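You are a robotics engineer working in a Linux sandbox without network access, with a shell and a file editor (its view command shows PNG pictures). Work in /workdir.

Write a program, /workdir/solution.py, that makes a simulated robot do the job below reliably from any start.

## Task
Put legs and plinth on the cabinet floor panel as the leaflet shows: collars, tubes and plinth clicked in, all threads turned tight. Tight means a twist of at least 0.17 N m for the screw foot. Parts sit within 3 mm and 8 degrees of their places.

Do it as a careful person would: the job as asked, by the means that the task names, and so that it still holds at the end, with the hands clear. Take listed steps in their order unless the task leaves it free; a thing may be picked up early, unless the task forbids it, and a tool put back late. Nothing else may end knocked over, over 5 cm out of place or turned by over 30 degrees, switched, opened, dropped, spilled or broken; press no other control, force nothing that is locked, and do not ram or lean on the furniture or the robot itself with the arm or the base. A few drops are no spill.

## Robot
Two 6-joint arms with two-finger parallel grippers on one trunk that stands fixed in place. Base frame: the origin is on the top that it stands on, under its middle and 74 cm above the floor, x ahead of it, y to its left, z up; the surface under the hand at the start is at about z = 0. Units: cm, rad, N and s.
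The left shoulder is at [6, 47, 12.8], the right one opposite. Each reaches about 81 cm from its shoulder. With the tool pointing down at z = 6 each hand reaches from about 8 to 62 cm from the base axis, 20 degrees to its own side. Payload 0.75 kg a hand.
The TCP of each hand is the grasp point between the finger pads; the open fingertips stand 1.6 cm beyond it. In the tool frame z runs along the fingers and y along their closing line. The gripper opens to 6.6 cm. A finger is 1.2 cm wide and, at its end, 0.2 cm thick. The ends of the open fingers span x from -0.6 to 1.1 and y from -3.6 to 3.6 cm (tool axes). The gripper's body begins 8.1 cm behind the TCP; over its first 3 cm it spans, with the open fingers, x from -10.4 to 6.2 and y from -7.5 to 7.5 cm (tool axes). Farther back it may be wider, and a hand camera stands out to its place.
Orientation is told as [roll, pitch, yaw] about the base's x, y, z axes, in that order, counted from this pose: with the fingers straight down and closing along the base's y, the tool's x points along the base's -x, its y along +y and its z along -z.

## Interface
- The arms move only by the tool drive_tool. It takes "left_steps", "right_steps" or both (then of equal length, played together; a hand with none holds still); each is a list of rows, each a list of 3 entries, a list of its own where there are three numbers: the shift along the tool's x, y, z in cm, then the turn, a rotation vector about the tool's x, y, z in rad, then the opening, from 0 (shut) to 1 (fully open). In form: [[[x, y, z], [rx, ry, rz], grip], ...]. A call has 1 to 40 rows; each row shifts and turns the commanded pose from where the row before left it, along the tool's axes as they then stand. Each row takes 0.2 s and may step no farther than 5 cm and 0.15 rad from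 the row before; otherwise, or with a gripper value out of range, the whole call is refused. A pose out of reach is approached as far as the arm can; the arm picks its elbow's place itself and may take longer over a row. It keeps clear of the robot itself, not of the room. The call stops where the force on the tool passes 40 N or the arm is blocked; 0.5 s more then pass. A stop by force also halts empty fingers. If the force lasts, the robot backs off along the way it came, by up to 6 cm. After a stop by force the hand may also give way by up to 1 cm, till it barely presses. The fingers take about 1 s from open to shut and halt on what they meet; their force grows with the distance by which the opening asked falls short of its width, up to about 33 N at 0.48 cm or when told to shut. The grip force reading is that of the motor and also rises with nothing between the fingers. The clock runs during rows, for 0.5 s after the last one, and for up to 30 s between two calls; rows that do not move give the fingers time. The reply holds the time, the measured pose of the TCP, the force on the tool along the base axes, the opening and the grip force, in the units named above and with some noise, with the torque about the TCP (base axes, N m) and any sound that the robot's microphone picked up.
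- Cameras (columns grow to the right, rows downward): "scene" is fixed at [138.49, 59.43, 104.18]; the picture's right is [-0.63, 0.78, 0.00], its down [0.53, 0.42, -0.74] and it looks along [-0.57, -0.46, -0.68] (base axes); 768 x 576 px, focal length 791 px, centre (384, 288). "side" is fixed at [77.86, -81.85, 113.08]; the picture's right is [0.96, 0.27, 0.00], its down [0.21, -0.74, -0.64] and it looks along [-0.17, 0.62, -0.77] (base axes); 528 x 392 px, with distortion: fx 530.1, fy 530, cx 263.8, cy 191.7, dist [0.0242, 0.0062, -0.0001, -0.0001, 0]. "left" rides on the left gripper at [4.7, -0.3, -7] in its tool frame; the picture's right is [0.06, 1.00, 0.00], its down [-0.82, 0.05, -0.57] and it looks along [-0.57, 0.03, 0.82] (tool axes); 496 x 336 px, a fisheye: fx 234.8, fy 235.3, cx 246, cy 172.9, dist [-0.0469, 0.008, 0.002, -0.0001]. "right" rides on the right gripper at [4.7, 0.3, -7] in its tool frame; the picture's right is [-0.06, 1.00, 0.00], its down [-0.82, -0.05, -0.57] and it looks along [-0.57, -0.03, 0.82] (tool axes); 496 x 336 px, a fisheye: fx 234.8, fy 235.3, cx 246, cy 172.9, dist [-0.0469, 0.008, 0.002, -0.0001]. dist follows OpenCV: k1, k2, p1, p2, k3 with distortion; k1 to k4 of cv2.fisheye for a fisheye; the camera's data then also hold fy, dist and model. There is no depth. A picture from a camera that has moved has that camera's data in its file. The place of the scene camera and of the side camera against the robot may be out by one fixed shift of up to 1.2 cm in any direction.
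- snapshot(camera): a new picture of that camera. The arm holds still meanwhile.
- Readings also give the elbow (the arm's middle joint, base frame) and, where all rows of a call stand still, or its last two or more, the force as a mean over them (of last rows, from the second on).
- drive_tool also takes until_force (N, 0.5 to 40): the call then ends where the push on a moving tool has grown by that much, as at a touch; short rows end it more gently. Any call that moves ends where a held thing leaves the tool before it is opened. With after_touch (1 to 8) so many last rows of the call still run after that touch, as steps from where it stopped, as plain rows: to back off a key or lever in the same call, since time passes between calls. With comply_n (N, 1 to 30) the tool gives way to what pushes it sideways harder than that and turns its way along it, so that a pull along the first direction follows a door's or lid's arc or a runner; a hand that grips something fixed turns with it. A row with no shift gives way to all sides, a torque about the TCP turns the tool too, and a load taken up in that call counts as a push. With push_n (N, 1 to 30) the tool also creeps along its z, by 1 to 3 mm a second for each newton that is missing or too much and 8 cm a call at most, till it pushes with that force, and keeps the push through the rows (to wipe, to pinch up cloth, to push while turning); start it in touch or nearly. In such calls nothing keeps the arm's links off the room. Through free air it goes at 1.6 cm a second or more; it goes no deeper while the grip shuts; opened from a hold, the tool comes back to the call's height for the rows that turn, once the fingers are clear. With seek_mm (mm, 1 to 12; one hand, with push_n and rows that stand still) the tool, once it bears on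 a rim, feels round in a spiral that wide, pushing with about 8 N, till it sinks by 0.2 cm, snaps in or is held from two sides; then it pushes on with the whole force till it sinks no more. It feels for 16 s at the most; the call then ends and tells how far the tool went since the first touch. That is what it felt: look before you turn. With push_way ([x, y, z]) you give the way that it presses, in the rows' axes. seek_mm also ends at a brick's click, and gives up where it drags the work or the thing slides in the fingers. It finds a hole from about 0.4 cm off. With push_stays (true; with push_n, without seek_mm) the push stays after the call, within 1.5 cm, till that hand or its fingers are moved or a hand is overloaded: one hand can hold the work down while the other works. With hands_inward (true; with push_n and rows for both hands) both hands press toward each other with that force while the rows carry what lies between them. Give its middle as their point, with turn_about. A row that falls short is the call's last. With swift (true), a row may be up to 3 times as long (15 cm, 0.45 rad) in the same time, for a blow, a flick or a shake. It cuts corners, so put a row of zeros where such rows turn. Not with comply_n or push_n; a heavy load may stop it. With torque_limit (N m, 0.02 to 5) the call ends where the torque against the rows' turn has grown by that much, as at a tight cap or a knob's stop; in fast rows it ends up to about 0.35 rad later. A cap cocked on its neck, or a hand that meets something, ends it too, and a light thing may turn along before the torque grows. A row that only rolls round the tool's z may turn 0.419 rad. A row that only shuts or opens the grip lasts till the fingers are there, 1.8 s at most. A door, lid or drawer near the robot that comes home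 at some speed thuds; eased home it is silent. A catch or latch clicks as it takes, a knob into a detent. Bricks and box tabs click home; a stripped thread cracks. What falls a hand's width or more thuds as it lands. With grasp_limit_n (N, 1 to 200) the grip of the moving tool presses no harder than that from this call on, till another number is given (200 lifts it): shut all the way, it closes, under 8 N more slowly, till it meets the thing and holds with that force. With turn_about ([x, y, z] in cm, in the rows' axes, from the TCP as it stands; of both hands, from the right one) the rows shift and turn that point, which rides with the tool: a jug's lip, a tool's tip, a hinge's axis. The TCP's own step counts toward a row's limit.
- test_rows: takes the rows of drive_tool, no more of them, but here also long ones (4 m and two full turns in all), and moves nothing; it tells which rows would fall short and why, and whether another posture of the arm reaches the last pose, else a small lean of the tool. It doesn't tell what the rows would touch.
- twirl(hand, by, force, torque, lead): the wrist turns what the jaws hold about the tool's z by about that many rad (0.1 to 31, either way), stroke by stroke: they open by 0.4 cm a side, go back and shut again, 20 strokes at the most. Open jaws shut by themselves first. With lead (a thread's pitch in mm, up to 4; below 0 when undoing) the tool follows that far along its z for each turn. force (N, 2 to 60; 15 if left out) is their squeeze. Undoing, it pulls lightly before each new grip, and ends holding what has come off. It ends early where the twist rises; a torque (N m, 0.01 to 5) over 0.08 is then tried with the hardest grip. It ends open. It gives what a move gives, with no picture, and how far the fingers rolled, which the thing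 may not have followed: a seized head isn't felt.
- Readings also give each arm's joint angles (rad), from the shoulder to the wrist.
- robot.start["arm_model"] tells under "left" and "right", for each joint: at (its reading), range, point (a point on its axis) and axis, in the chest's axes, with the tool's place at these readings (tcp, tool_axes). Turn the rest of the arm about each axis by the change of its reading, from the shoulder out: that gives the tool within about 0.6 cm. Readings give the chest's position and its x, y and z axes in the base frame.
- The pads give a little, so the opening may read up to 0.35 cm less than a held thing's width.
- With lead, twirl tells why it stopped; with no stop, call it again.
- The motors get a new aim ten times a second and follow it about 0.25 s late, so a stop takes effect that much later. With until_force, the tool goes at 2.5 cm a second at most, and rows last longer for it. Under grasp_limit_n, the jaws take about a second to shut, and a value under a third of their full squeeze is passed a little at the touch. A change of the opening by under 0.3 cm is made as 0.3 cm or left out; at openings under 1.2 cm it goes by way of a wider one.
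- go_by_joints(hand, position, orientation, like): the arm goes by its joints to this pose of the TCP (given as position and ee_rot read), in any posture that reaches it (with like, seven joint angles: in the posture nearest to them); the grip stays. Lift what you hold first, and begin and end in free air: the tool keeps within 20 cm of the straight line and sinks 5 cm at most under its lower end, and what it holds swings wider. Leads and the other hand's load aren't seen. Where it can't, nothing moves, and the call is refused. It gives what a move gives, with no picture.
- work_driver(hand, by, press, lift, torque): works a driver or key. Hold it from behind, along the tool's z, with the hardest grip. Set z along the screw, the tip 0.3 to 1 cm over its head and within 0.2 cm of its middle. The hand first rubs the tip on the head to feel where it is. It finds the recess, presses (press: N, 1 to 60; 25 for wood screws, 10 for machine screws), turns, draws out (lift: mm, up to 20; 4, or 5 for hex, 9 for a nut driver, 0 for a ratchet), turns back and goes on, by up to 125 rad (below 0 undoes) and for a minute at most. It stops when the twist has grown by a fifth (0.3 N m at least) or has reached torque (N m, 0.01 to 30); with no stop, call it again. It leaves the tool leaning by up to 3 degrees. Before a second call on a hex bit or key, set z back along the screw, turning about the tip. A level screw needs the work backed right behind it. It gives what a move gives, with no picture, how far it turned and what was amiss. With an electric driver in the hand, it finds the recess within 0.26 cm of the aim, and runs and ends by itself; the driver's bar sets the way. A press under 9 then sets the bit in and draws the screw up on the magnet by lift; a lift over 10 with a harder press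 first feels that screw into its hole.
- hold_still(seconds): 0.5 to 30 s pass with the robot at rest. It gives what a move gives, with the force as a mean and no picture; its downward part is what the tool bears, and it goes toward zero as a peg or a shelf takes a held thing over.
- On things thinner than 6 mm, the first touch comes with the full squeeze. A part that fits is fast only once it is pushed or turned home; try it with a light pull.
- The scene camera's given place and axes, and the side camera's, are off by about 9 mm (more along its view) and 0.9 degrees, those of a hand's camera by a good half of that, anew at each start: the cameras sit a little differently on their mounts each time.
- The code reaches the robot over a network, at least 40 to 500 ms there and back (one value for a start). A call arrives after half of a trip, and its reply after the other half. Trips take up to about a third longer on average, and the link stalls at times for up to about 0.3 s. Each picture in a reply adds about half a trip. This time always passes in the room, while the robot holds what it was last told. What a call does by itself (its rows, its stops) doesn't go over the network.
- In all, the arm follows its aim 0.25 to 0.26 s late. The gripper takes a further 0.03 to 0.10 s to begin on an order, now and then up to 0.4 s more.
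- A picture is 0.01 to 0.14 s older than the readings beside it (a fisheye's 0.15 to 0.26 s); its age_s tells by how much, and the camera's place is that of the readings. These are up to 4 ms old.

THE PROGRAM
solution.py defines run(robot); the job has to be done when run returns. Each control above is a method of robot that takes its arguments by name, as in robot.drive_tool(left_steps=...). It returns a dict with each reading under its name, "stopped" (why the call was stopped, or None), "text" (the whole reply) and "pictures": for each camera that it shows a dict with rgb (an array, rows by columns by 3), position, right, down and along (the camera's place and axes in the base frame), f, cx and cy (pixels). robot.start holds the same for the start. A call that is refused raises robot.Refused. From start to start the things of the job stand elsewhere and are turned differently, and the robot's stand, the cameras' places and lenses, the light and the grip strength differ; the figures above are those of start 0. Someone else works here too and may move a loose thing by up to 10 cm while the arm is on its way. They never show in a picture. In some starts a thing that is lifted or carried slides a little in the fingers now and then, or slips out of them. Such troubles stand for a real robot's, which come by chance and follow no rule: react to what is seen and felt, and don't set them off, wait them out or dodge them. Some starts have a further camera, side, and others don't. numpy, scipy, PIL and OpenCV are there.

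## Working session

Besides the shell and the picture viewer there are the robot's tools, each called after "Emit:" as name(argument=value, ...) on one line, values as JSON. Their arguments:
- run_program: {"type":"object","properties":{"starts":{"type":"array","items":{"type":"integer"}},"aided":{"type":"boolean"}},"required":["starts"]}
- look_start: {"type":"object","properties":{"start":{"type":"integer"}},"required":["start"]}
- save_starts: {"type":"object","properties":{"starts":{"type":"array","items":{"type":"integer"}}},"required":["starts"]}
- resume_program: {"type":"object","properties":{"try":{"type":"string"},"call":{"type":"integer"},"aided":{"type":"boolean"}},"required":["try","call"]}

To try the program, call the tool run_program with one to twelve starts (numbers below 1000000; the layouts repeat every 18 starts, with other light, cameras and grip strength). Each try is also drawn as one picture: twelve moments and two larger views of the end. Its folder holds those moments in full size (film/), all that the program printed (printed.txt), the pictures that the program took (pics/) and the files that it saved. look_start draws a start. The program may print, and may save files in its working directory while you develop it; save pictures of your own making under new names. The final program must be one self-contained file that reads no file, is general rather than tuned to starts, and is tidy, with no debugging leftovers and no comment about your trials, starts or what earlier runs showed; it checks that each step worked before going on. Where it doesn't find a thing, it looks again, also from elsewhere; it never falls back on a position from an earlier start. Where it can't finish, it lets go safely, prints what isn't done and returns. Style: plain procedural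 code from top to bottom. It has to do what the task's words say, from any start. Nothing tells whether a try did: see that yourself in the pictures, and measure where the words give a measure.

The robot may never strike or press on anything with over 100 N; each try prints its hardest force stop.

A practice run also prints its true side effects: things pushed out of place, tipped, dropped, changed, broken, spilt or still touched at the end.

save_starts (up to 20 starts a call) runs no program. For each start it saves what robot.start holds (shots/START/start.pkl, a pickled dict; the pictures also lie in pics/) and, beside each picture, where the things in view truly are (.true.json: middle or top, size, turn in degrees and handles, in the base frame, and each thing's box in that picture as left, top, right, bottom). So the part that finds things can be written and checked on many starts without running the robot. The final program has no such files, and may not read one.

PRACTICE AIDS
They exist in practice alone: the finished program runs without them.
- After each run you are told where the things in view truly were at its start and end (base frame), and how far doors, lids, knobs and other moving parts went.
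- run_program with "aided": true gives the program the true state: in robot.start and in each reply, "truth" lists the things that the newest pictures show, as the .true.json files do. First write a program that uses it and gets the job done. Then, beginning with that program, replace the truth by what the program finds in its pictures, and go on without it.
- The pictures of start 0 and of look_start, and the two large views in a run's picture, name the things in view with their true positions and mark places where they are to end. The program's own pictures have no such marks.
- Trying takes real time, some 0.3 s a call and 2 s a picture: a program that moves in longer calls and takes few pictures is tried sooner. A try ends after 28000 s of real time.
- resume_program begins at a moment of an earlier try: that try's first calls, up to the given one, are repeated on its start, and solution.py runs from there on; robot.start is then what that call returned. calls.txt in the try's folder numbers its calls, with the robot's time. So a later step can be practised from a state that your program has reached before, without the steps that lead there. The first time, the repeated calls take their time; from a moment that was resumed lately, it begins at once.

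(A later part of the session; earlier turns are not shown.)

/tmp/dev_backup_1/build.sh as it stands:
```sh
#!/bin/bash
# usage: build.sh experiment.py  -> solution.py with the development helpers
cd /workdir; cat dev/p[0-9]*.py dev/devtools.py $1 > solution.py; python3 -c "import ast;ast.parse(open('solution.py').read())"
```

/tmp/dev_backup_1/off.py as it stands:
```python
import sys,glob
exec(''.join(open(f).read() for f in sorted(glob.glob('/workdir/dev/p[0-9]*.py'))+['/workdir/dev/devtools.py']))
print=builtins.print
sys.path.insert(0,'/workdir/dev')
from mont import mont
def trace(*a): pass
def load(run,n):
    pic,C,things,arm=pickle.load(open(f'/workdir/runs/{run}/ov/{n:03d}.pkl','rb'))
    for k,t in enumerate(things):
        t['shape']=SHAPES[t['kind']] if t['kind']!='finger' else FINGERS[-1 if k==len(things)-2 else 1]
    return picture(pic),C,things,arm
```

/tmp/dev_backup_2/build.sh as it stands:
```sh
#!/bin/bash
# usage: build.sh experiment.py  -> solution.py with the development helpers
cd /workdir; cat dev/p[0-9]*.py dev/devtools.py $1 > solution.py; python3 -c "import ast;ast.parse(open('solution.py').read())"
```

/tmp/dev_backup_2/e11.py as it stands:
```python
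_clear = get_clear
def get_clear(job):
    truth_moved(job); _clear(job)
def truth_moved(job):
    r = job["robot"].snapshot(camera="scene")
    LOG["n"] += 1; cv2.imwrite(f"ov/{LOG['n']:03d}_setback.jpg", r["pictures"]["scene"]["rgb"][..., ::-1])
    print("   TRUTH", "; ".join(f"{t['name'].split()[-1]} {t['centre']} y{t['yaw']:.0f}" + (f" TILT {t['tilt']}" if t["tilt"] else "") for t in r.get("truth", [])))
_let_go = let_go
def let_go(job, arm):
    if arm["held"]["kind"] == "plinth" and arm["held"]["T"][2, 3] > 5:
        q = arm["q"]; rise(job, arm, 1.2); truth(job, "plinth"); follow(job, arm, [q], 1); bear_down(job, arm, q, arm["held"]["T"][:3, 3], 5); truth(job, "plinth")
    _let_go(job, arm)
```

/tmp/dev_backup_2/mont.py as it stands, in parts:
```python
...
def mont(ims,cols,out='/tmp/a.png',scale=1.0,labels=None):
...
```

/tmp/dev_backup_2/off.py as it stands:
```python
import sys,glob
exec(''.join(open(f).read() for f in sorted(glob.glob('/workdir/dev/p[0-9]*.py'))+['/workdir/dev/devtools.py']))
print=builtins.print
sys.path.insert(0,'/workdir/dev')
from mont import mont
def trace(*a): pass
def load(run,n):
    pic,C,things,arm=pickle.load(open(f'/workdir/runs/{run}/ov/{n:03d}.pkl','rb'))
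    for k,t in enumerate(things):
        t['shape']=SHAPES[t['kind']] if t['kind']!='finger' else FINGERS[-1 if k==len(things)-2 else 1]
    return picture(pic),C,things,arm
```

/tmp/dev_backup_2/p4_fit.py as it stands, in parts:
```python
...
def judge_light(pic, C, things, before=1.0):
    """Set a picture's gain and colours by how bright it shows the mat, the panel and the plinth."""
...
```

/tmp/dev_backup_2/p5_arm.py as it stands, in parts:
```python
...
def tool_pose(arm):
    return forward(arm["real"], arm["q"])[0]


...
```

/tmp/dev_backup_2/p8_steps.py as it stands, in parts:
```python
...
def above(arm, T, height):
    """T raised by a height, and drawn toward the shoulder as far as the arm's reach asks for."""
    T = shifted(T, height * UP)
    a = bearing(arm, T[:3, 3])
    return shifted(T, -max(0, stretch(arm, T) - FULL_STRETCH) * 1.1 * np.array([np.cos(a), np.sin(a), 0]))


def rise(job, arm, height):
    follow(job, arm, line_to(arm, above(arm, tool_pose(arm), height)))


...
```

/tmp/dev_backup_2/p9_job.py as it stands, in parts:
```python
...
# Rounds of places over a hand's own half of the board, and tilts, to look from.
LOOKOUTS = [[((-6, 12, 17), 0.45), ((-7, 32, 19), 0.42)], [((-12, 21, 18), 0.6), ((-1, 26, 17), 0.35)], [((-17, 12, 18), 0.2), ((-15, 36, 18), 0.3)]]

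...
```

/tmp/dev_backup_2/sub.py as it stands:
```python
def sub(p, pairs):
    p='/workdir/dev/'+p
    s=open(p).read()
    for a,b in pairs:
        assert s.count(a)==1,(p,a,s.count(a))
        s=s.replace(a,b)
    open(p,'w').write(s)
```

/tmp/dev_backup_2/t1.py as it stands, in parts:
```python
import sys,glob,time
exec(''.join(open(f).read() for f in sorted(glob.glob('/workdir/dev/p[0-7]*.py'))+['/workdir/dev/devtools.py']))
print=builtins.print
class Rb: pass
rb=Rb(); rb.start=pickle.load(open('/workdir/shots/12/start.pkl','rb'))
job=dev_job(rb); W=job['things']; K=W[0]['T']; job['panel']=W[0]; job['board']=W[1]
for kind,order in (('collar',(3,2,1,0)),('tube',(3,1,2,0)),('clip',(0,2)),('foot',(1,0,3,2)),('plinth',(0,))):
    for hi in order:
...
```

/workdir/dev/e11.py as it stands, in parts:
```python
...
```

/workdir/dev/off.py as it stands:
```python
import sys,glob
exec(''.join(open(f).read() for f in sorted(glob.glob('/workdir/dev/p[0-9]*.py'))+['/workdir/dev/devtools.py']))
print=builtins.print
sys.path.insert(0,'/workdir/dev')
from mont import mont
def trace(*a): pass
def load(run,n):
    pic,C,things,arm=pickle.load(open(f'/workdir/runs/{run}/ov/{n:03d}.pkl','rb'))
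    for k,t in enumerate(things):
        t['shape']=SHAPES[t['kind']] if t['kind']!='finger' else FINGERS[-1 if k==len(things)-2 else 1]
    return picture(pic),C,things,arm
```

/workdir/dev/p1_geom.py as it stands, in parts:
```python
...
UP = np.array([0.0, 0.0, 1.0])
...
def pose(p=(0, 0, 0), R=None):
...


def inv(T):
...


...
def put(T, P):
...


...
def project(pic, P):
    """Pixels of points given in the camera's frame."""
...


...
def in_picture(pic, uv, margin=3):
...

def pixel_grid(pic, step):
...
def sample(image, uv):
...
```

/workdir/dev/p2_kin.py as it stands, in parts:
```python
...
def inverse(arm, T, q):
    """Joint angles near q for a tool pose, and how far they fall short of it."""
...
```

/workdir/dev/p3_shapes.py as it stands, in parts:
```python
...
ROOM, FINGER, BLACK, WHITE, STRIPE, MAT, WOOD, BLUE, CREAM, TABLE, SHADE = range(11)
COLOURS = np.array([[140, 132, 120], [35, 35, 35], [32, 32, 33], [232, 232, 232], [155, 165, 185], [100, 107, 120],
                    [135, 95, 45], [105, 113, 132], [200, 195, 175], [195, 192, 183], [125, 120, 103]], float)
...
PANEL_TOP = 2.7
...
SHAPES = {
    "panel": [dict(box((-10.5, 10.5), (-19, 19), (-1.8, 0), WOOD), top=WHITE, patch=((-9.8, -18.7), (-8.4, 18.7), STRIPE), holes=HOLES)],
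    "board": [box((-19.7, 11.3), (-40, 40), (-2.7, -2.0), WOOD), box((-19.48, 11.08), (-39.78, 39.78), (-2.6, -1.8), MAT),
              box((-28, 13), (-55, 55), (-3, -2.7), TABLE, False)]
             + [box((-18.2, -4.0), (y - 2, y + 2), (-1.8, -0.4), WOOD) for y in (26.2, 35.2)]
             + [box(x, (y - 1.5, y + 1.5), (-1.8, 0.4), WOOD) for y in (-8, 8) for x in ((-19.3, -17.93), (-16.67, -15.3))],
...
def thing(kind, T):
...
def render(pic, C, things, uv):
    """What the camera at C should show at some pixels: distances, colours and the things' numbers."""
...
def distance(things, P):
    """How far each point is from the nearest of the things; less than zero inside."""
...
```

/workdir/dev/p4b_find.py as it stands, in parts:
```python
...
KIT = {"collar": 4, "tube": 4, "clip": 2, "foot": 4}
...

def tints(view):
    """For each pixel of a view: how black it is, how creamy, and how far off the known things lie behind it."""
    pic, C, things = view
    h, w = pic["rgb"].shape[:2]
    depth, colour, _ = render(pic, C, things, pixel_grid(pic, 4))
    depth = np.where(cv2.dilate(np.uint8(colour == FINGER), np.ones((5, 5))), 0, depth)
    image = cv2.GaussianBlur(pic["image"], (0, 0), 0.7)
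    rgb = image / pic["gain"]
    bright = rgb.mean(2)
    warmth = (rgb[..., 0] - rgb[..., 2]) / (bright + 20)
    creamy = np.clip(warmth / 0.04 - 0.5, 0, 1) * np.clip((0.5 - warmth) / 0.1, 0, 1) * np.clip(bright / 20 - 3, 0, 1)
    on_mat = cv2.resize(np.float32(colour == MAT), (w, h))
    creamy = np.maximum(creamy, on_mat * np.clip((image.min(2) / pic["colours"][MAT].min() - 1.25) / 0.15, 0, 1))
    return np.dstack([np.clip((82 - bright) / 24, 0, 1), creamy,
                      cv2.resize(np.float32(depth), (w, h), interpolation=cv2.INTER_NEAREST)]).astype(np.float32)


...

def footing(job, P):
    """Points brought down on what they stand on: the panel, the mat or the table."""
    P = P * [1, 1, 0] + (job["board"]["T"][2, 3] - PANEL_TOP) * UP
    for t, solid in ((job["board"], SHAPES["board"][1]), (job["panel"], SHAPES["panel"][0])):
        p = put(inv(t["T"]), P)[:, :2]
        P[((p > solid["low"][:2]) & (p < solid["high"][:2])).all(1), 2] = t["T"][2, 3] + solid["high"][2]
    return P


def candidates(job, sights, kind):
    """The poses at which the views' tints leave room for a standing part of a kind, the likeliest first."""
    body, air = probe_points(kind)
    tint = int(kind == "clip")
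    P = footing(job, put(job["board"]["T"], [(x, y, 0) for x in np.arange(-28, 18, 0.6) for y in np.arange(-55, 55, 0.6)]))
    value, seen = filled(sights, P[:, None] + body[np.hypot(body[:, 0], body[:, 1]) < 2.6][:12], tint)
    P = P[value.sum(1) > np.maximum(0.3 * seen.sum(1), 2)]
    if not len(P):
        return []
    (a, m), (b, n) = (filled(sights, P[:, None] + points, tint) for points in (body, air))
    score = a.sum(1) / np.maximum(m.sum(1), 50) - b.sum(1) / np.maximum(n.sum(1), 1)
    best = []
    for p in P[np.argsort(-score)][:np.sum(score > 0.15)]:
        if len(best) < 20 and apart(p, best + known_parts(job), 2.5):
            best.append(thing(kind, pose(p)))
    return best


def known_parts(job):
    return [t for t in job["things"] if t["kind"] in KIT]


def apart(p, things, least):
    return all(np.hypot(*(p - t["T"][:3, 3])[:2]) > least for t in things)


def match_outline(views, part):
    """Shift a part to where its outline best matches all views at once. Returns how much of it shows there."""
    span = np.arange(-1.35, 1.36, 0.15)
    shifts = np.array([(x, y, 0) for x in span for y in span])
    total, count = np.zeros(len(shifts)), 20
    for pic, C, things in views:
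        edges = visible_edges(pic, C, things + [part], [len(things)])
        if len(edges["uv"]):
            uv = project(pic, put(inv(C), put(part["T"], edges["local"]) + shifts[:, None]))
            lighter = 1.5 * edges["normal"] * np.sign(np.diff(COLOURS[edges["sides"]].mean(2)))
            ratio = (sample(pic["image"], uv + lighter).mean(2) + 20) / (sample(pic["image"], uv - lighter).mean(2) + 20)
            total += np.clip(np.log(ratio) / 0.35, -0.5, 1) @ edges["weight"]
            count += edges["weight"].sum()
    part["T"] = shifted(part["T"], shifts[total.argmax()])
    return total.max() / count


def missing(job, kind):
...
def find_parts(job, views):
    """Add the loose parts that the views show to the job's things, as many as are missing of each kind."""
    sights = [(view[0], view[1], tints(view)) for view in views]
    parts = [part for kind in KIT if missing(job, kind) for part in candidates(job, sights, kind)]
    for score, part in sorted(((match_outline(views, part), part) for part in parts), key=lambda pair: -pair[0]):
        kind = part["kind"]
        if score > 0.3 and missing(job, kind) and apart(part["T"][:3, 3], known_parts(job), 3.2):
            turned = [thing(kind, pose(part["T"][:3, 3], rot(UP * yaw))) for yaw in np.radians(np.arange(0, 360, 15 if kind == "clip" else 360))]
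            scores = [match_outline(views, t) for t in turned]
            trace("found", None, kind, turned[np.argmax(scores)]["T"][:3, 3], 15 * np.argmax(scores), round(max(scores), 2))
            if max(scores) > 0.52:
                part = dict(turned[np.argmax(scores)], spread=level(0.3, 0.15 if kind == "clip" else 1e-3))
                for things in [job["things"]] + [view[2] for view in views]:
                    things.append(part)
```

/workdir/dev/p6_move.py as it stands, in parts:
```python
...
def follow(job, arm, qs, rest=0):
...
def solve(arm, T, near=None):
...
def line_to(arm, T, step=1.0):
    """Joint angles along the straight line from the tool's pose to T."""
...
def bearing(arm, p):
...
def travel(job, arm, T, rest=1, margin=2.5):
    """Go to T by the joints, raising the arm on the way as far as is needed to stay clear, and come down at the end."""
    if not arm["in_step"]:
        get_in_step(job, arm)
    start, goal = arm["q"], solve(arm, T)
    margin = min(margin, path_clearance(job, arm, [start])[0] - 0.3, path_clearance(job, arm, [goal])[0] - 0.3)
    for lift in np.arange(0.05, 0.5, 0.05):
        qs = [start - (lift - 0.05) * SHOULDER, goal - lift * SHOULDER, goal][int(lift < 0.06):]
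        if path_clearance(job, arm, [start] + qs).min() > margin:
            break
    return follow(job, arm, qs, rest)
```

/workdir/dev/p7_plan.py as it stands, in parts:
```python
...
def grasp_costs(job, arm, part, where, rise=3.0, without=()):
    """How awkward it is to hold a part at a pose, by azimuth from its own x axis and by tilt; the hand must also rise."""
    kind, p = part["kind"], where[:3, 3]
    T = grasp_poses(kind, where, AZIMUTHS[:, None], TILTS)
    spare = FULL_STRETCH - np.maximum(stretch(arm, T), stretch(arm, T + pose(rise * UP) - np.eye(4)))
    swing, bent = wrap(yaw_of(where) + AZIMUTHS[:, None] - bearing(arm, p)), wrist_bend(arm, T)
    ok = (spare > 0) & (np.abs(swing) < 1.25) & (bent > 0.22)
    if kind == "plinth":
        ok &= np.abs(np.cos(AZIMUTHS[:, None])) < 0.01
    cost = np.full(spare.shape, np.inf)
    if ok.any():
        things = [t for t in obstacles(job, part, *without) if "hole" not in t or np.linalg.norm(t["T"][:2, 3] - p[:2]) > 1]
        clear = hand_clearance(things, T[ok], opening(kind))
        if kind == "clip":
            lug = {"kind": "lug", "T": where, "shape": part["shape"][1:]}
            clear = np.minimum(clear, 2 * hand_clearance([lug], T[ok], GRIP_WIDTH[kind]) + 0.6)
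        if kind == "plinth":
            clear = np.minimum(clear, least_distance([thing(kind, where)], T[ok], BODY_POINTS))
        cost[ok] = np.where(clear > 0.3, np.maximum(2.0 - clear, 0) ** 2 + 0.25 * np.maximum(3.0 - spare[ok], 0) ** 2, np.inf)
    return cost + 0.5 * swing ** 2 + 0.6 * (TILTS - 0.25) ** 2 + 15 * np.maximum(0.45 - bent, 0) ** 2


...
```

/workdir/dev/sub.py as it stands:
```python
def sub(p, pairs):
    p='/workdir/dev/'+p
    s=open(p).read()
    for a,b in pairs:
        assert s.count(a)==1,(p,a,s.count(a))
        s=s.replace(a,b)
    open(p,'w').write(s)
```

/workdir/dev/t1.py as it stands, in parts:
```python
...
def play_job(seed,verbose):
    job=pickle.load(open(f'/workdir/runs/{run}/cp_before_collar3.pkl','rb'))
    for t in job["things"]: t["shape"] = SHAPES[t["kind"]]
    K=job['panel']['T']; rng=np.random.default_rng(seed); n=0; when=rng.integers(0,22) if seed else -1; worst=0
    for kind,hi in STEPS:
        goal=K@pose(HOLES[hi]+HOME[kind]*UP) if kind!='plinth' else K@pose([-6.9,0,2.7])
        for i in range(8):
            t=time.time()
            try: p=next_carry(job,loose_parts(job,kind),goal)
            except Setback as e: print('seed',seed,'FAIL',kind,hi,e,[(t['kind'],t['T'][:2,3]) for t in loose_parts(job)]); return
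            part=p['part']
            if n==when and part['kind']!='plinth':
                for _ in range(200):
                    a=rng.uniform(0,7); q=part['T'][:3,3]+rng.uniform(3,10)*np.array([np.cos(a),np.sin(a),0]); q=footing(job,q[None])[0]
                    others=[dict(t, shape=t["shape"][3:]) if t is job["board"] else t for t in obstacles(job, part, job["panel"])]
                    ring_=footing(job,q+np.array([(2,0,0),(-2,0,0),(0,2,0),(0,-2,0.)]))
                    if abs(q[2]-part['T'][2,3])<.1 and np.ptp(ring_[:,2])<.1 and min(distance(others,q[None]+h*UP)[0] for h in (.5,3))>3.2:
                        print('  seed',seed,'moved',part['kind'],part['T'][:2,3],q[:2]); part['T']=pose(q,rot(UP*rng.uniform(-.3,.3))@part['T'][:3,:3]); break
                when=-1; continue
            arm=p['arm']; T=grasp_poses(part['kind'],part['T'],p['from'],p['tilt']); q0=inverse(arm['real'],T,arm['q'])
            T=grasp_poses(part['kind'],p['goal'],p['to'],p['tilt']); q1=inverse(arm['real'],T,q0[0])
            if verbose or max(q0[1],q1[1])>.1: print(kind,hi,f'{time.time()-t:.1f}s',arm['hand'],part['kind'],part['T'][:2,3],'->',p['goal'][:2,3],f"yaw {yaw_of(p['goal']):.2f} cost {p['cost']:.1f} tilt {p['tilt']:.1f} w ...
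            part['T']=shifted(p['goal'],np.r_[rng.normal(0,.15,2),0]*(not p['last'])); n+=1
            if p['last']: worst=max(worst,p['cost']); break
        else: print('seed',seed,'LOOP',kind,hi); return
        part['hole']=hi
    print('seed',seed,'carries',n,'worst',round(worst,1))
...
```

```bash
cd /workdir/dev; python3 - <<'EOF'
from sub import sub
sub('p7_plan.py',[("np.maximum(2.0 - clear, 0) ** 2 + 0.25","1.5 * np.maximum(2.0 - clear, 0) ** 2 + 0.25")])
sub('p6_move.py',[('start, goal = arm["q"], solve(arm, T)','start, goal = arm["q"], solve(arm, T, np.array([bearing(arm, T[:3, 3]), 0.5, 1.2, 0, 1.2, 0]))')])
sub('t1.py',[("q0=inverse(arm['real'],T,arm['q'])","q0=inverse(arm['real'],T,np.array([bearing(arm, T[:3, 3]), 0.5, 1.2, 0, 1.2, 0]))"),("q1=inverse(arm['real'],T,q0[0])","q1=inverse(arm['real'],T,np.array([bearing(arm, T[:3, 3]), 0.5, 1.2, 0, 1.2, 0]))")])
EOF
(python3 t1.py 021_start58 1 2 3 4 5 6 7 8 > /tmp/b.txt 2>&1 &) 
cat > t15.py <<'EOF'
from off import *
import re
def surveys(run):
    L=open(f'/workdir/runs/{run}/log.txt').read().split('\n'); out=[]; start=0
    for i,l in enumerate(L):
        if l.startswith('Setback') or i==0:
            ns=[int(m[1]) for x in L[i:i+14] for m in [re.match(r'  look #(\d+)',x)] if m][:6]
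            if len(ns)==6: out.append(ns[1:])
    return out
def views_of(run,ns):
    views=[]
    for n in ns:
        pic,C,things,arm=load(run,n); judge_light(pic,C,things); views.append((pic,C,things))
    things=[t for t in views[-1][2] if t['kind']!='finger']
    return {'things':things,'panel':things[0],'board':things[1]},views
if __name__=='__main__':
  def trace(w,_,*a):
    if w=='found' and a[0]=='clip': print('    ',a[1][:2],a[2:],end='')
  for run in sys.argv[1:]:
    for ns in surveys('021_start'+run)[:3]:
        job,views=views_of('021_start'+run,ns); t=time.time(); print(run,ns,[round(v[0]['gain'].mean(),1) for v in views],end='')
        find_parts(job,views); print('  missing',[missing(job,k) for k in KIT],f'{time.time()-t:.0f}s')
EOF
python3 t15.py 0 58 7 10 13 20
```

```text
0 [2, 3, 4, 5, 6] [np.float64(1.3), np.float64(1.3), np.float64(0.9), np.float64(1.0), np.float64(1.6)]  missing [0, 0, 0, 0] 5s
0 [126, 127, 128, 129, 130] [np.float64(1.3), np.float64(1.4), np.float64(0.9), np.float64(1.1), np.float64(1.7)]  missing [0, 0, 1, 0] 3s
0 [153, 154, 155, 156, 157] [np.float64(1.3), np.float64(1.4), np.float64(0.9), np.float64(1.2), np.float64(1.8)]  missing [0, 0, 2, 0] 3s
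58 [2, 3, 4, 5, 6] [np.float64(1.7), np.float64(2.0), np.float64(1.0), np.float64(0.9), np.float64(0.9)]  missing [0, 0, 2, 0] 2s
58 [101, 102, 103, 104, 105] [np.float64(1.8), np.float64(1.8), np.float64(1.0), np.float64(1.2), np.float64(1.1)]  missing [0, 0, 2, 1] 1s
58 [122, 123, 124, 125, 126] [np.float64(1.6), np.float64(1.8), np.float64(1.0), np.float64(1.2), np.float64(1.1)]  missing [0, 0, 2, 1] 1s
7 [2, 3, 4, 5, 6] [np.float64(1.0), np.float64(1.1), np.float64(0.8), np.float64(0.9), np.float64(0.9)]  missing [0, 0, 0, 0] 5s
7 [86, 87, 88, 89, 90] [np.float64(1.1), np.float64(0.9), np.float64(0.9), np.float64(1.0), np.float64(1.0)]  missing [0, 0, 0, 0] 3s
7 [123, 124, 125, 126, 127] [np.float64(0.9), np.float64(1.0), np.float64(0.9), np.float64(1.1), np.float64(1.0)]  missing [0, 0, 1, 0] 4s
10 [2, 3, 4, 5, 6] [np.float64(1.3), np.float64(1.3), np.float64(1.0), np.float64(1.1), np.float64(1.1)]  missing [0, 0, 0, 1] 5s
10 [116, 117, 118, 119, 120] [np.float64(1.3), np.float64(1.5), np.float64(1.2), np.float64(1.4), np.float64(1.3)]  missing [0, 0, 0, 0] 4s
10 [143, 144, 145, 146, 147] [np.float64(1.4), np.float64(1.6), np.float64(1.1), np.float64(1.5), np.float64(1.3)]  missing [0, 0, 2, 0] 2s
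13 [2, 3, 4, 5, 6] [np.float64(1.3), np.float64(1.0), np.float64(0.8), np.float64(1.1), np.float64(1.1)]  missing [0, 0, 0, 1] 5s
13 [65, 66, 67, 68, 69] [np.float64(1.3), np.float64(1.2), np.float64(0.9), np.float64(1.1), np.float64(1.2)]  missing [0, 0, 1, 1] 3s
13 [144, 145, 146, 147, 148] [np.float64(1.3), np.float64(1.2), np.float64(1.0), np.float64(1.3), np.float64(1.4)]  missing [0, 0, 1, 1] 3s
20 [2, 3, 4, 5, 6] [np.float64(0.9), np.float64(1.1), np.float64(1.0), np.float64(1.1), np.float64(1.0)]  missing [0, 0, 0, 0] 5s
20 [111, 112, 113, 114, 115] [np.float64(1.2), np.float64(1.2), np.float64(1.0), np.float64(1.4), np.float64(1.3)]  missing [0, 0, 1, 1] 2s
20 [138, 139, 140, 141, 142] [np.float64(1.2), np.float64(1.4), np.float64(1.0), np.float64(1.2), np.float64(1.4)]  missing [0, 0, 2, 0] 1s
```

```bash
cd /workdir/dev; python3 - <<'EOF'
s=open('p4b_find.py').read()
a=s.index('def tints(view)'); b=s.index('def known_parts')
new='''def footing(job, P):
    """Points brought down on what they stand on: the panel, the mat or the table."""
    P = P * [1, 1, 0] + (job["board"]["T"][2, 3] - PANEL_TOP) * UP
    for t, solid in ((job["board"], SHAPES["board"][1]), (job["panel"], SHAPES["panel"][0])):
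        p = put(inv(t["T"]), P)[..., :2]
        P[((p > solid["low"][:2]) & (p < solid["high"][:2])).all(-1), 2] = t["T"][2, 3] + solid["high"][2]
    return P


def ground(job, step):
    """A grid of points on and round the board."""
    x, y = np.meshgrid(np.arange(-29, 18, step), np.arange(-56, 56, step))
    return footing(job, put(job["board"]["T"], np.dstack([x, y, 0 * x])))


def sight(view):
    """A view with an image of its brightness, and of how far off the known things lie behind each pixel."""
    pic, C, things = view
    h, w = pic["rgb"].shape[:2]
    depth, colour, _ = render(pic, C, things, pixel_grid(pic, 4))
    depth = np.where(cv2.dilate(np.uint8(colour == FINGER), np.ones((5, 5))), 0, depth)
    bright = (cv2.GaussianBlur(pic["image"], (0, 0), 0.7) / pic["gain"]).mean(2)
    return pic, C, np.float32(np.dstack([bright, cv2.resize(np.float32(depth), (w, h), interpolation=cv2.INTER_NEAREST)]))


def brightness(sight, P):
    """How bright a table of points shows, and which of them are in plain view."""
    pic, C, image = sight
    p = put(inv(C), P)
    uv = project(pic, p)
    got = sample(image, uv)
    return got[..., 0], in_picture(pic, uv) & (np.linalg.norm(p, axis=-1) < got[..., 1])


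def blackness(sights, P):
    """For rows of points: the sum of how black each is in the view that shows it least so, and how many are seen at all."""
    least, seen = np.ones(P.shape[:-1]), np.zeros(P.shape[:-1], bool)
    for bright, sees in (brightness(s, P) for s in sights):
        least, seen = np.where(sees, np.minimum(least, np.clip((82 - bright) / 24, 0, 1)), least), seen | sees
    return (least * seen).sum(1), seen.sum(1)


def black_bodies(job, sights, kind):
    """Places, and how well the views show a part's body there as black and the air close round it as not."""
    around = np.random.default_rng(0).uniform([-4, -4, 0.2], [4, 4, 9.5], (30000, 3))
    d = distance([thing(kind, np.eye(4))], around)
    body, air = around[(d > -0.45) & (d < -0.12)][:100], around[(d > 0.4) & (d < 1.1)][:120]
    P = ground(job, 0.6).reshape(-1, 3)
    black, seen = blackness(sights, P[:, None] + body[:12])
    P = P[np.argsort(np.maximum(0.3 * seen, 2) - black)[:3000]]
    (a, m), (b, n) = (blackness(sights, P[:, None] + points) for points in (body, air))
    return P, a / np.maximum(m, 50) - b / np.maximum(n, 1)


def rings(job, sights):
    """Places, and how well the views show edges along the two rims of a clip that lies there."""
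    step, rim = 0.125, SHAPES["clip"][0]
    P, span = ground(job, step), np.arange(-20, 21) * step
    z = span + 1j * span[:, None]
    band = np.exp(-(np.minimum(abs(abs(z) - rim["r"]), abs(abs(z) - rim["bore"])) / 0.12) ** 2)
    kernel = band / band.sum() * np.exp(2j * np.angle(z))
    total, count = 0, 1
    for bright, sees in (brightness(s, P + rim["z"][1] * UP) for s in sights):
        dy, dx = np.gradient(np.log(bright + 20))
        field = np.exp(2j * np.arctan2(dy, dx)) * np.minimum(np.hypot(dx, dy) / 0.04, 1) * sees
        total = total + cv2.filter2D(field.real, -1, kernel.real) + cv2.filter2D(field.imag, -1, kernel.imag)
        count = count + cv2.filter2D(sees * 1.0, -1, abs(kernel))
    return P[::2, ::2].reshape(-1, 3), (total / count)[::2, ::2].ravel()


def candidates(job, sights, kind):
    """The likeliest poses of standing parts of a kind."""
    P, score = rings(job, sights) if kind == "clip" else black_bodies(job, sights, kind)
    best = []
    for p in P[np.argsort(-score)][:np.sum(score > 0.15)]:
        if len(best) < 20 and apart(p, best + known_parts(job), 2.5):
            best.append(thing(kind, pose(p)))
    return best


'''
s=s[:a]+new+s[b:]
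open('p4b_find.py','w').write(s)
from sub import sub
sub('p4b_find.py',[('''            lighter = 1.5 * edges["normal"] * np.sign(np.diff(COLOURS[edges["sides"]].mean(2)))
            ratio = (sample(pic["image"], uv + lighter).mean(2) + 20) / (sample(pic["image"], uv - lighter).mean(2) + 20)
            total += np.clip(np.log(ratio) / 0.35, -0.5, 1) @ edges["weight"]
''','''            contrast = np.clip(0.6 * np.diff(np.log(pic["colours"][edges["sides"]].mean(2) + 20))[:, 0], -0.35, 0.35)
            a, b = (sample(pic["image"], uv + side * edges["normal"]).mean(2) + 20 for side in (-1.5, 1.5))
            total += np.clip(np.log(b / a) / np.copysign(np.maximum(abs(contrast), 0.1), contrast), -0.5, 1) @ edges["weight"]
'''),('sights = [(view[0], view[1], tints(view)) for view in views]','sights = [sight(view) for view in views]'),
('def brightness(sight, P):','def brightness(seen_from, P):'),('pic, C, image = sight\n','pic, C, image = seen_from\n')])
sub('t15.py',[("  for run in sys.argv[1:]:","  import off; off.trace=trace\n  for run in sys.argv[1:]:"),("round(v[0]['gain'].mean(),1)","round(float(v[0]['gain'].mean()),1)"),("print('    ',a[1][:2],a[2:],end='')","print('    ',a[1][:2],int(a[2]),float(a[3]),end='')")])
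EOF
python3 t15.py 0 58 7 10 13 20; cat /tmp/b.txt
```

```text
0 [2, 3, 4, 5, 6] [1.3, 1.3, 0.9, 1.0, 1.6]     [65.06 32.72] 0 0.93     [64.97 41.72] 0 0.91  missing [0, 0, 0, 1] 5s
0 [126, 127, 128, 129, 130] [1.3, 1.4, 0.9, 1.1, 1.7]     [65.07 41.72] 0 0.92     [56.1   3.13] 0 0.69  missing [0, 0, 0, 0] 4s
0 [153, 154, 155, 156, 157] [1.3, 1.4, 0.9, 1.2, 1.8]     [56.19  2.94] 0 0.4  missing [0, 0, 2, 0] 4s
58 [2, 3, 4, 5, 6] [1.7, 2.0, 1.0, 0.9, 0.9]     [63.99 31.5 ] 0 0.66     [64.06 40.75] 0 0.66  missing [0, 0, 0, 0] 6s
58 [101, 102, 103, 104, 105] [1.8, 1.8, 1.0, 1.2, 1.1]     [64.09 31.9 ] 0 0.74     [64.01 40.9 ] 0 0.7  missing [0, 0, 0, 1] 4s
58 [122, 123, 124, 125, 126] [1.6, 1.8, 1.0, 1.2, 1.1]     [64.09 31.75] 0 0.82     [64.16 40.75] 0 0.69  missing [0, 0, 0, 0] 4s
7 [2, 3, 4, 5, 6] [1.0, 1.1, 0.8, 0.9, 0.9]     [63.24 30.69] 0 0.92     [63.14 39.69] 0 0.89  missing [0, 0, 0, 0] 6s
7 [86, 87, 88, 89, 90] [1.1, 0.9, 0.9, 1.0, 1.0]     [57.94 35.03] 0 0.91     [63.14 39.84] 0 0.9  missing [0, 0, 0, 0] 4s
7 [123, 124, 125, 126, 127] [0.9, 1.0, 0.9, 1.1, 1.0]     [57.94 35.03] 0 0.91     [54.59  1.64] 0 0.49     [39.57  3.12] 120 0.17  missing [0, 0, 1, 0] 5s
10 [2, 3, 4, 5, 6] [1.3, 1.3, 1.0, 1.1, 1.1]     [64.17 30.71] 0 0.92     [64.08 39.71] 0 0.88  missing [0, 0, 0, 1] 5s
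10 [116, 117, 118, 119, 120] [1.3, 1.5, 1.2, 1.4, 1.3]     [63.93 39.86] 0 0.88     [55.3   1.52] 0 0.82  missing [0, 0, 0, 0] 4s
10 [143, 144, 145, 146, 147] [1.4, 1.6, 1.1, 1.5, 1.3]     [55.29  1.38] 0 0.37  missing [0, 0, 2, 0] 4s
13 [2, 3, 4, 5, 6] [1.3, 1.0, 0.8, 1.1, 1.1]     [63.91 32.62] 0 0.91     [63.84 41.62] 0 0.88  missing [0, 0, 0, 1] 5s
13 [65, 66, 67, 68, 69] [1.3, 1.2, 0.9, 1.1, 1.2]     [63.91 32.62] 0 0.91     [63.84 41.62] 0 0.87  missing [0, 0, 0, 1] 5s
13 [144, 145, 146, 147, 148] [1.3, 1.2, 1.0, 1.3, 1.4]     [63.94 41.62] 0 0.87     [55.29  3.05] 0 0.57  missing [0, 0, 0, 1] 5s
20 [2, 3, 4, 5, 6] [0.9, 1.1, 1.0, 1.1, 1.0]     [65.77 30.24] 0 0.9     [65.91 39.39] 0 0.87  missing [0, 0, 0, 0] 5s
20 [111, 112, 113, 114, 115] [1.2, 1.2, 1.0, 1.4, 1.3]     [65.91 39.39] 0 0.86     [56.3   1.04] 0 0.66  missing [0, 0, 0, 1] 5s
20 [138, 139, 140, 141, 142] [1.2, 1.4, 1.0, 1.2, 1.4]     [56.46  0.92] 0 0.38     [56.52  0.82] 0 0.38  missing [0, 0, 2, 1] 5s
```

```bash
cd /workdir/dev; sed -i "s/a\[0\]=='clip'/a[0]==os.environ.get('KIND','clip')/" t15.py; KIND=foot python3 t15.py 0 10 13; cat /tmp/b.txt; python3 - <<'EOF'
from off import *
mont([f'/workdir/runs/021_start13/ov/{n:03d}_look.jpg' for n in (2,3,4,5,8,9)],2,scale=.75)
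EOF
```

```text
0 [2, 3, 4, 5, 6] [1.3, 1.3, 0.9, 1.0, 1.6]     [53.01 32.55] 0 0.81     [53.08 41.55] 0 0.8     [44.38 41.62] 0 0.73     [ 40.35 -23.83] 0 0.26  missing [0, 0, 0, 1] 6s
0 [126, 127, 128, 129, 130] [1.3, 1.4, 0.9, 1.1, 1.7]     [60.66 32.63] 0 0.85     [53.01 32.55] 0 0.8     [44.38 41.62] 0 0.75     [44.46 32.33] 0 0.62  missing [0, 0, 0, 0] 5s
0 [153, 154, 155, 156, 157] [1.3, 1.4, 0.9, 1.2, 1.8]     [60.66 32.63] 0 0.86     [53.01 32.55] 0 0.8     [44.38 41.62] 0 0.75     [44.31 32.48] 0 0.61  missing [0, 0, 2, 0] 4s
10 [2, 3, 4, 5, 6] [1.3, 1.3, 1.0, 1.1, 1.1]     [52.12 30.69] 0 0.77     [52.04 39.69] 0 0.77     [43.34 39.61] 0 0.65     [44.11 36.03] 0 0.27  missing [0, 0, 0, 1] 5s
10 [116, 117, 118, 119, 120] [1.3, 1.5, 1.2, 1.4, 1.3]     [66.37 30.98] 0 0.88     [52.11 30.69] 0 0.79     [43.56 30.61] 0 0.6     [43.18 39.61] 0 0.59  missing [0, 0, 0, 0] 4s
10 [143, 144, 145, 146, 147] [1.4, 1.6, 1.1, 1.5, 1.3]     [66.37 30.98] 0 0.89     [52.11 30.69] 0 0.78     [43.56 30.61] 0 0.59     [43.18 39.61] 0 0.58  missing [0, 0, 2, 0] 4s
13 [2, 3, 4, 5, 6] [1.3, 1.0, 0.8, 1.1, 1.1]     [51.87 32.48] 0 0.76     [51.95 41.48] 0 0.76     [42.95 41.41] 0 0.62     [43.32 32.71] 0 0.39     [43.2  28.22] 0 0.33     [ 41.74 -16.21] 0 0.24  missing [0, 0, 0, 1] 6s
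13 [65, 66, 67, 68, 69] [1.3, 1.2, 0.9, 1.1, 1.2]     [51.87 32.48] 0 0.71     [51.95 41.48] 0 0.75     [42.96 41.41] 0 0.63     [43.32 32.11] 0 0.42     [44.1  28.07] 0 0.33  missing [0, 0, 0, 1] 6s
13 [144, 145, 146, 147, 148] [1.3, 1.2, 1.0, 1.3, 1.4]     [66.11 32.59] 0 0.85     [52.02 32.48] 0 0.76     [42.95 41.56] 0 0.64     [43.35 28.21] 0 0.34     [43.34 28.23] 0 0.37     [43.48 32.56] 0 0.41  missing [0, 0, 0, 1] 5s
```

View /tmp/a.png

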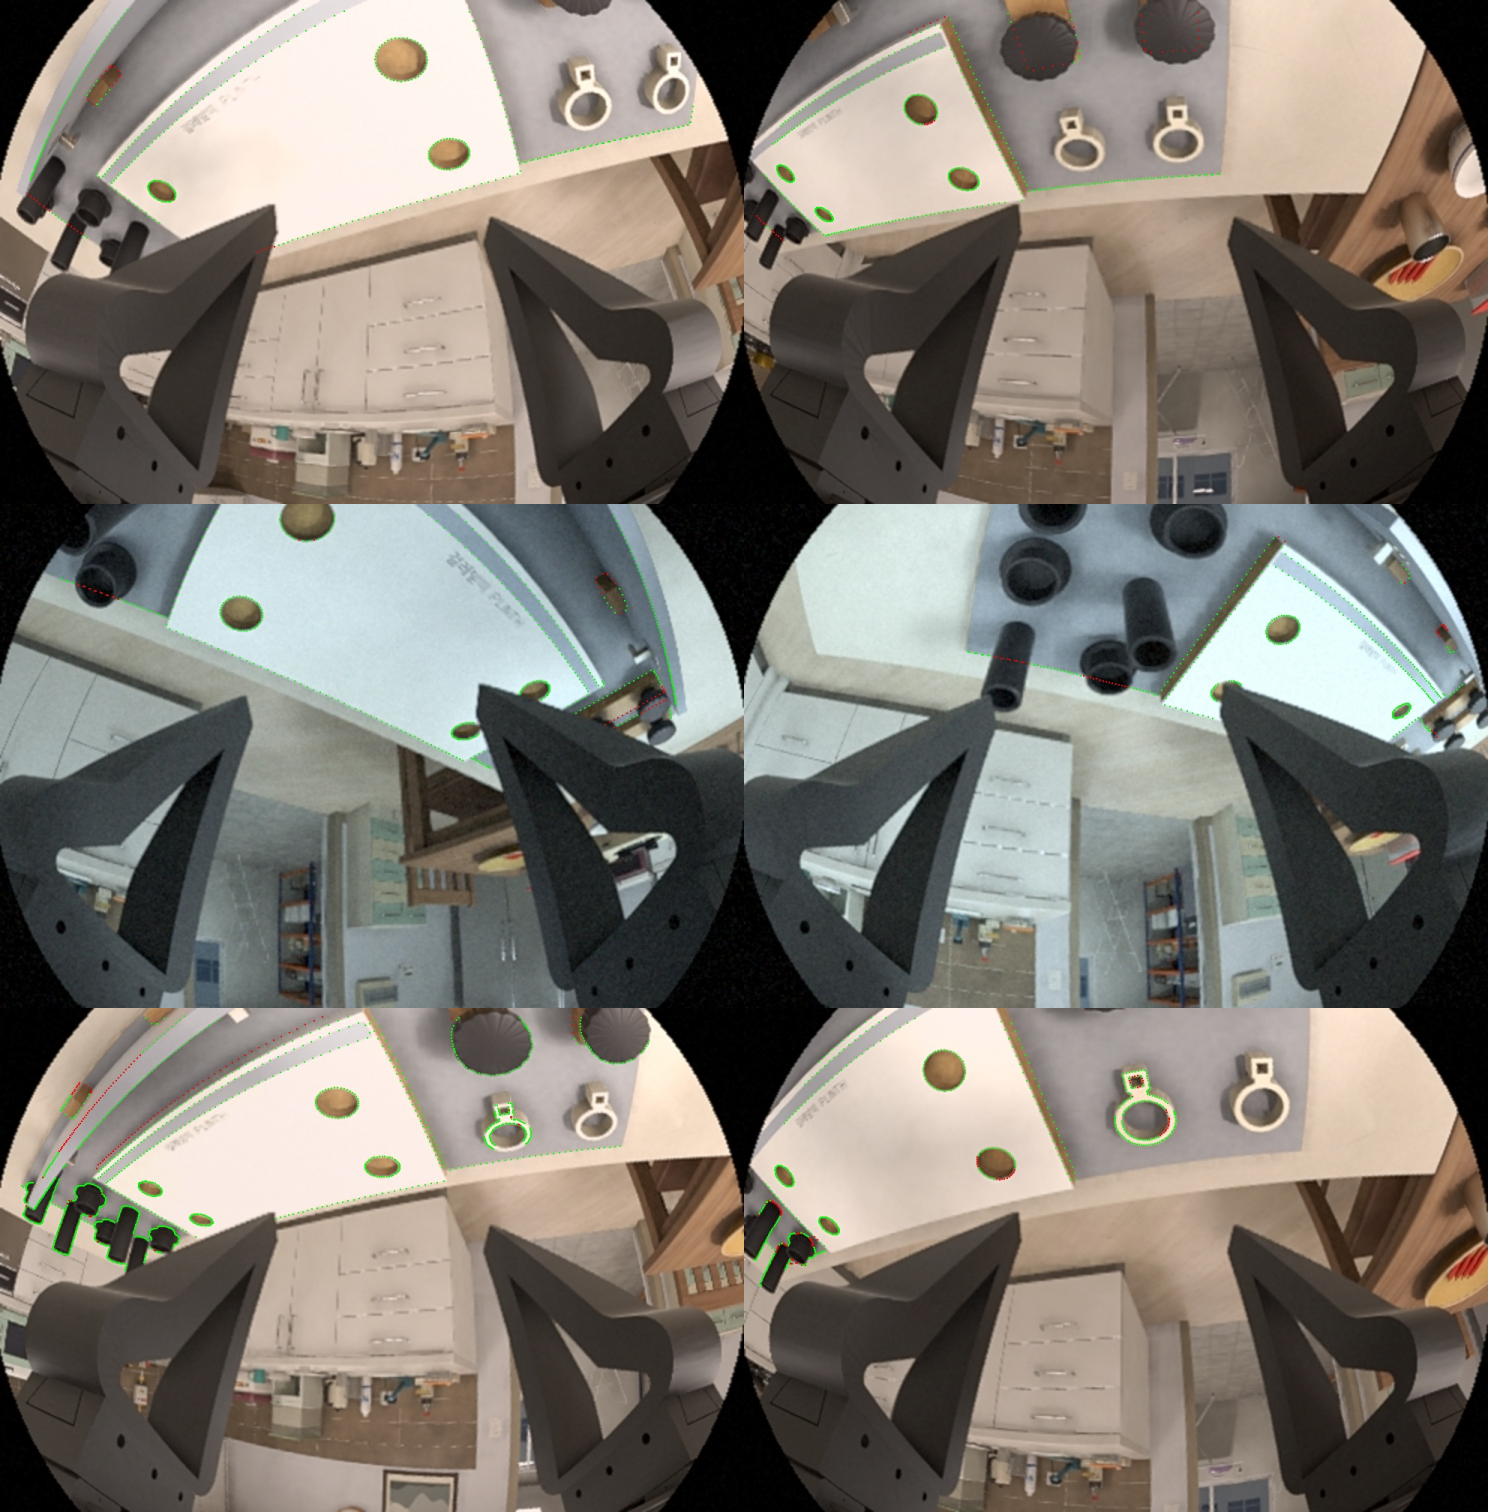

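```bash
cd /workdir/dev; python3 - <<'EOF'
from sub import sub
sub('p9_job.py',[("[[((-6, 12, 17), 0.45), ((-7, 32, 19), 0.42)], [((-12, 21, 18), 0.6), ((-1, 26, 17), 0.35)], [((-17, 12, 18), 0.2), ((-15, 36, 18), 0.3)]]",
 "[[((-6, 12, 17), 0.45), ((-16, 32, 20), 0.05)], [((-7, 32, 19), 0.4), ((-17, 14, 20), 0.1)], [((-12, 21, 18), 0.5), ((-19, 43, 19), 0.1)]]")])
sub('p4b_find.py',[("if max(scores) > 0.52:","if max(scores) > (0.42 if kind == \"clip\" else 0.52):")])
sub('p8_steps.py',[('''    follow(job, arm, line_to(arm, above(arm, tool_pose(arm), height)))
''','''    """Lift the hand straight up, as nearly as the arm can."""
    qs = [arm["q"]]
    for h in np.linspace(0, height, int(height) + 2)[1:]:
        qs.append(inverse(arm["real"], above(arm, tool_pose(arm), h), qs[-1])[0])
    follow(job, arm, qs[1:])
''')])
EOF
sleep 200; cat /tmp/b.txt; pgrep -f t1.py
```

```text
  seed 1 moved tube [ 50.14 -39.  ] [ 52.54 -45.36]
seed 1 FAIL clip 0 a part is not to be found [('plinth', array([43.26,  5.61])), ('foot', array([51.86, 31.77])), ('foot', array([51.93, 40.8 ])), ('foot', array([43.19, 40.86])), ('foot', array([43.16, 31.84]))]
seed 2 FAIL clip 0 a part is not to be found [('plinth', array([43.26,  5.61])), ('foot', array([51.86, 31.77])), ('foot', array([51.93, 40.8 ])), ('foot', array([43.19, 40.86])), ('foot', array([43.16, 31.84]))]
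seed 3 FAIL clip 0 a part is not to be found [('plinth', array([43.26,  5.61])), ('foot', array([51.86, 31.77])), ('foot', array([51.93, 40.8 ])), ('foot', array([43.19, 40.86])), ('foot', array([43.16, 31.84]))]
seed 4 FAIL clip 0 a part is not to be found [('plinth', array([43.26,  5.61])), ('foot', array([51.86, 31.77])), ('foot', array([51.93, 40.8 ])), ('foot', array([43.19, 40.86])), ('foot', array([43.16, 31.84]))]
seed 5 FAIL clip 0 a part is not to be found [('plinth', array([43.26,  5.61])), ('foot', array([51.86, 31.77])), ('foot', array([51.93, 40.8 ])), ('foot', array([43.19, 40.86])), ('foot', array([43.16, 31.84]))]
  seed 6 moved tube [51.11 -1.39] [53.93  1.86]
seed 6 FAIL clip 0 a part is not to be found [('plinth', array([43.26,  5.61])), ('foot', array([51.86, 31.77])), ('foot', array([51.93, 40.8 ])), ('foot', array([43.19, 40.86])), ('foot', array([43.16, 31.84]))]
seed 7 FAIL clip 0 a part is not to be found [('plinth', array([43.26,  5.61])), ('foot', array([51.86, 31.77])), ('foot', array([51.93, 40.8 ])), ('foot', array([43.19, 40.86])), ('foot', array([43.16, 31.84]))]
seed 8 FAIL clip 0 a part is not to be found [('plinth', array([43.26,  5.61])), ('foot', array([51.86, 31.77])), ('foot', array([51.93, 40.8 ])), ('foot', array([43.19, 40.86])), ('foot', array([43.16, 31.84]))]
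```

```bash
cd /workdir/dev; (OMP_NUM_THREADS=1 nice -n 19 python3 -u t1.py 021_start7 1 2 3 4 5 6 7 8 9 10 11 12 13 14 15 16 17 18 19 20 > /tmp/b.txt 2>&1 &) ; cd ..; dev/build.sh dev/e11.py
```

```text
(no output)
```

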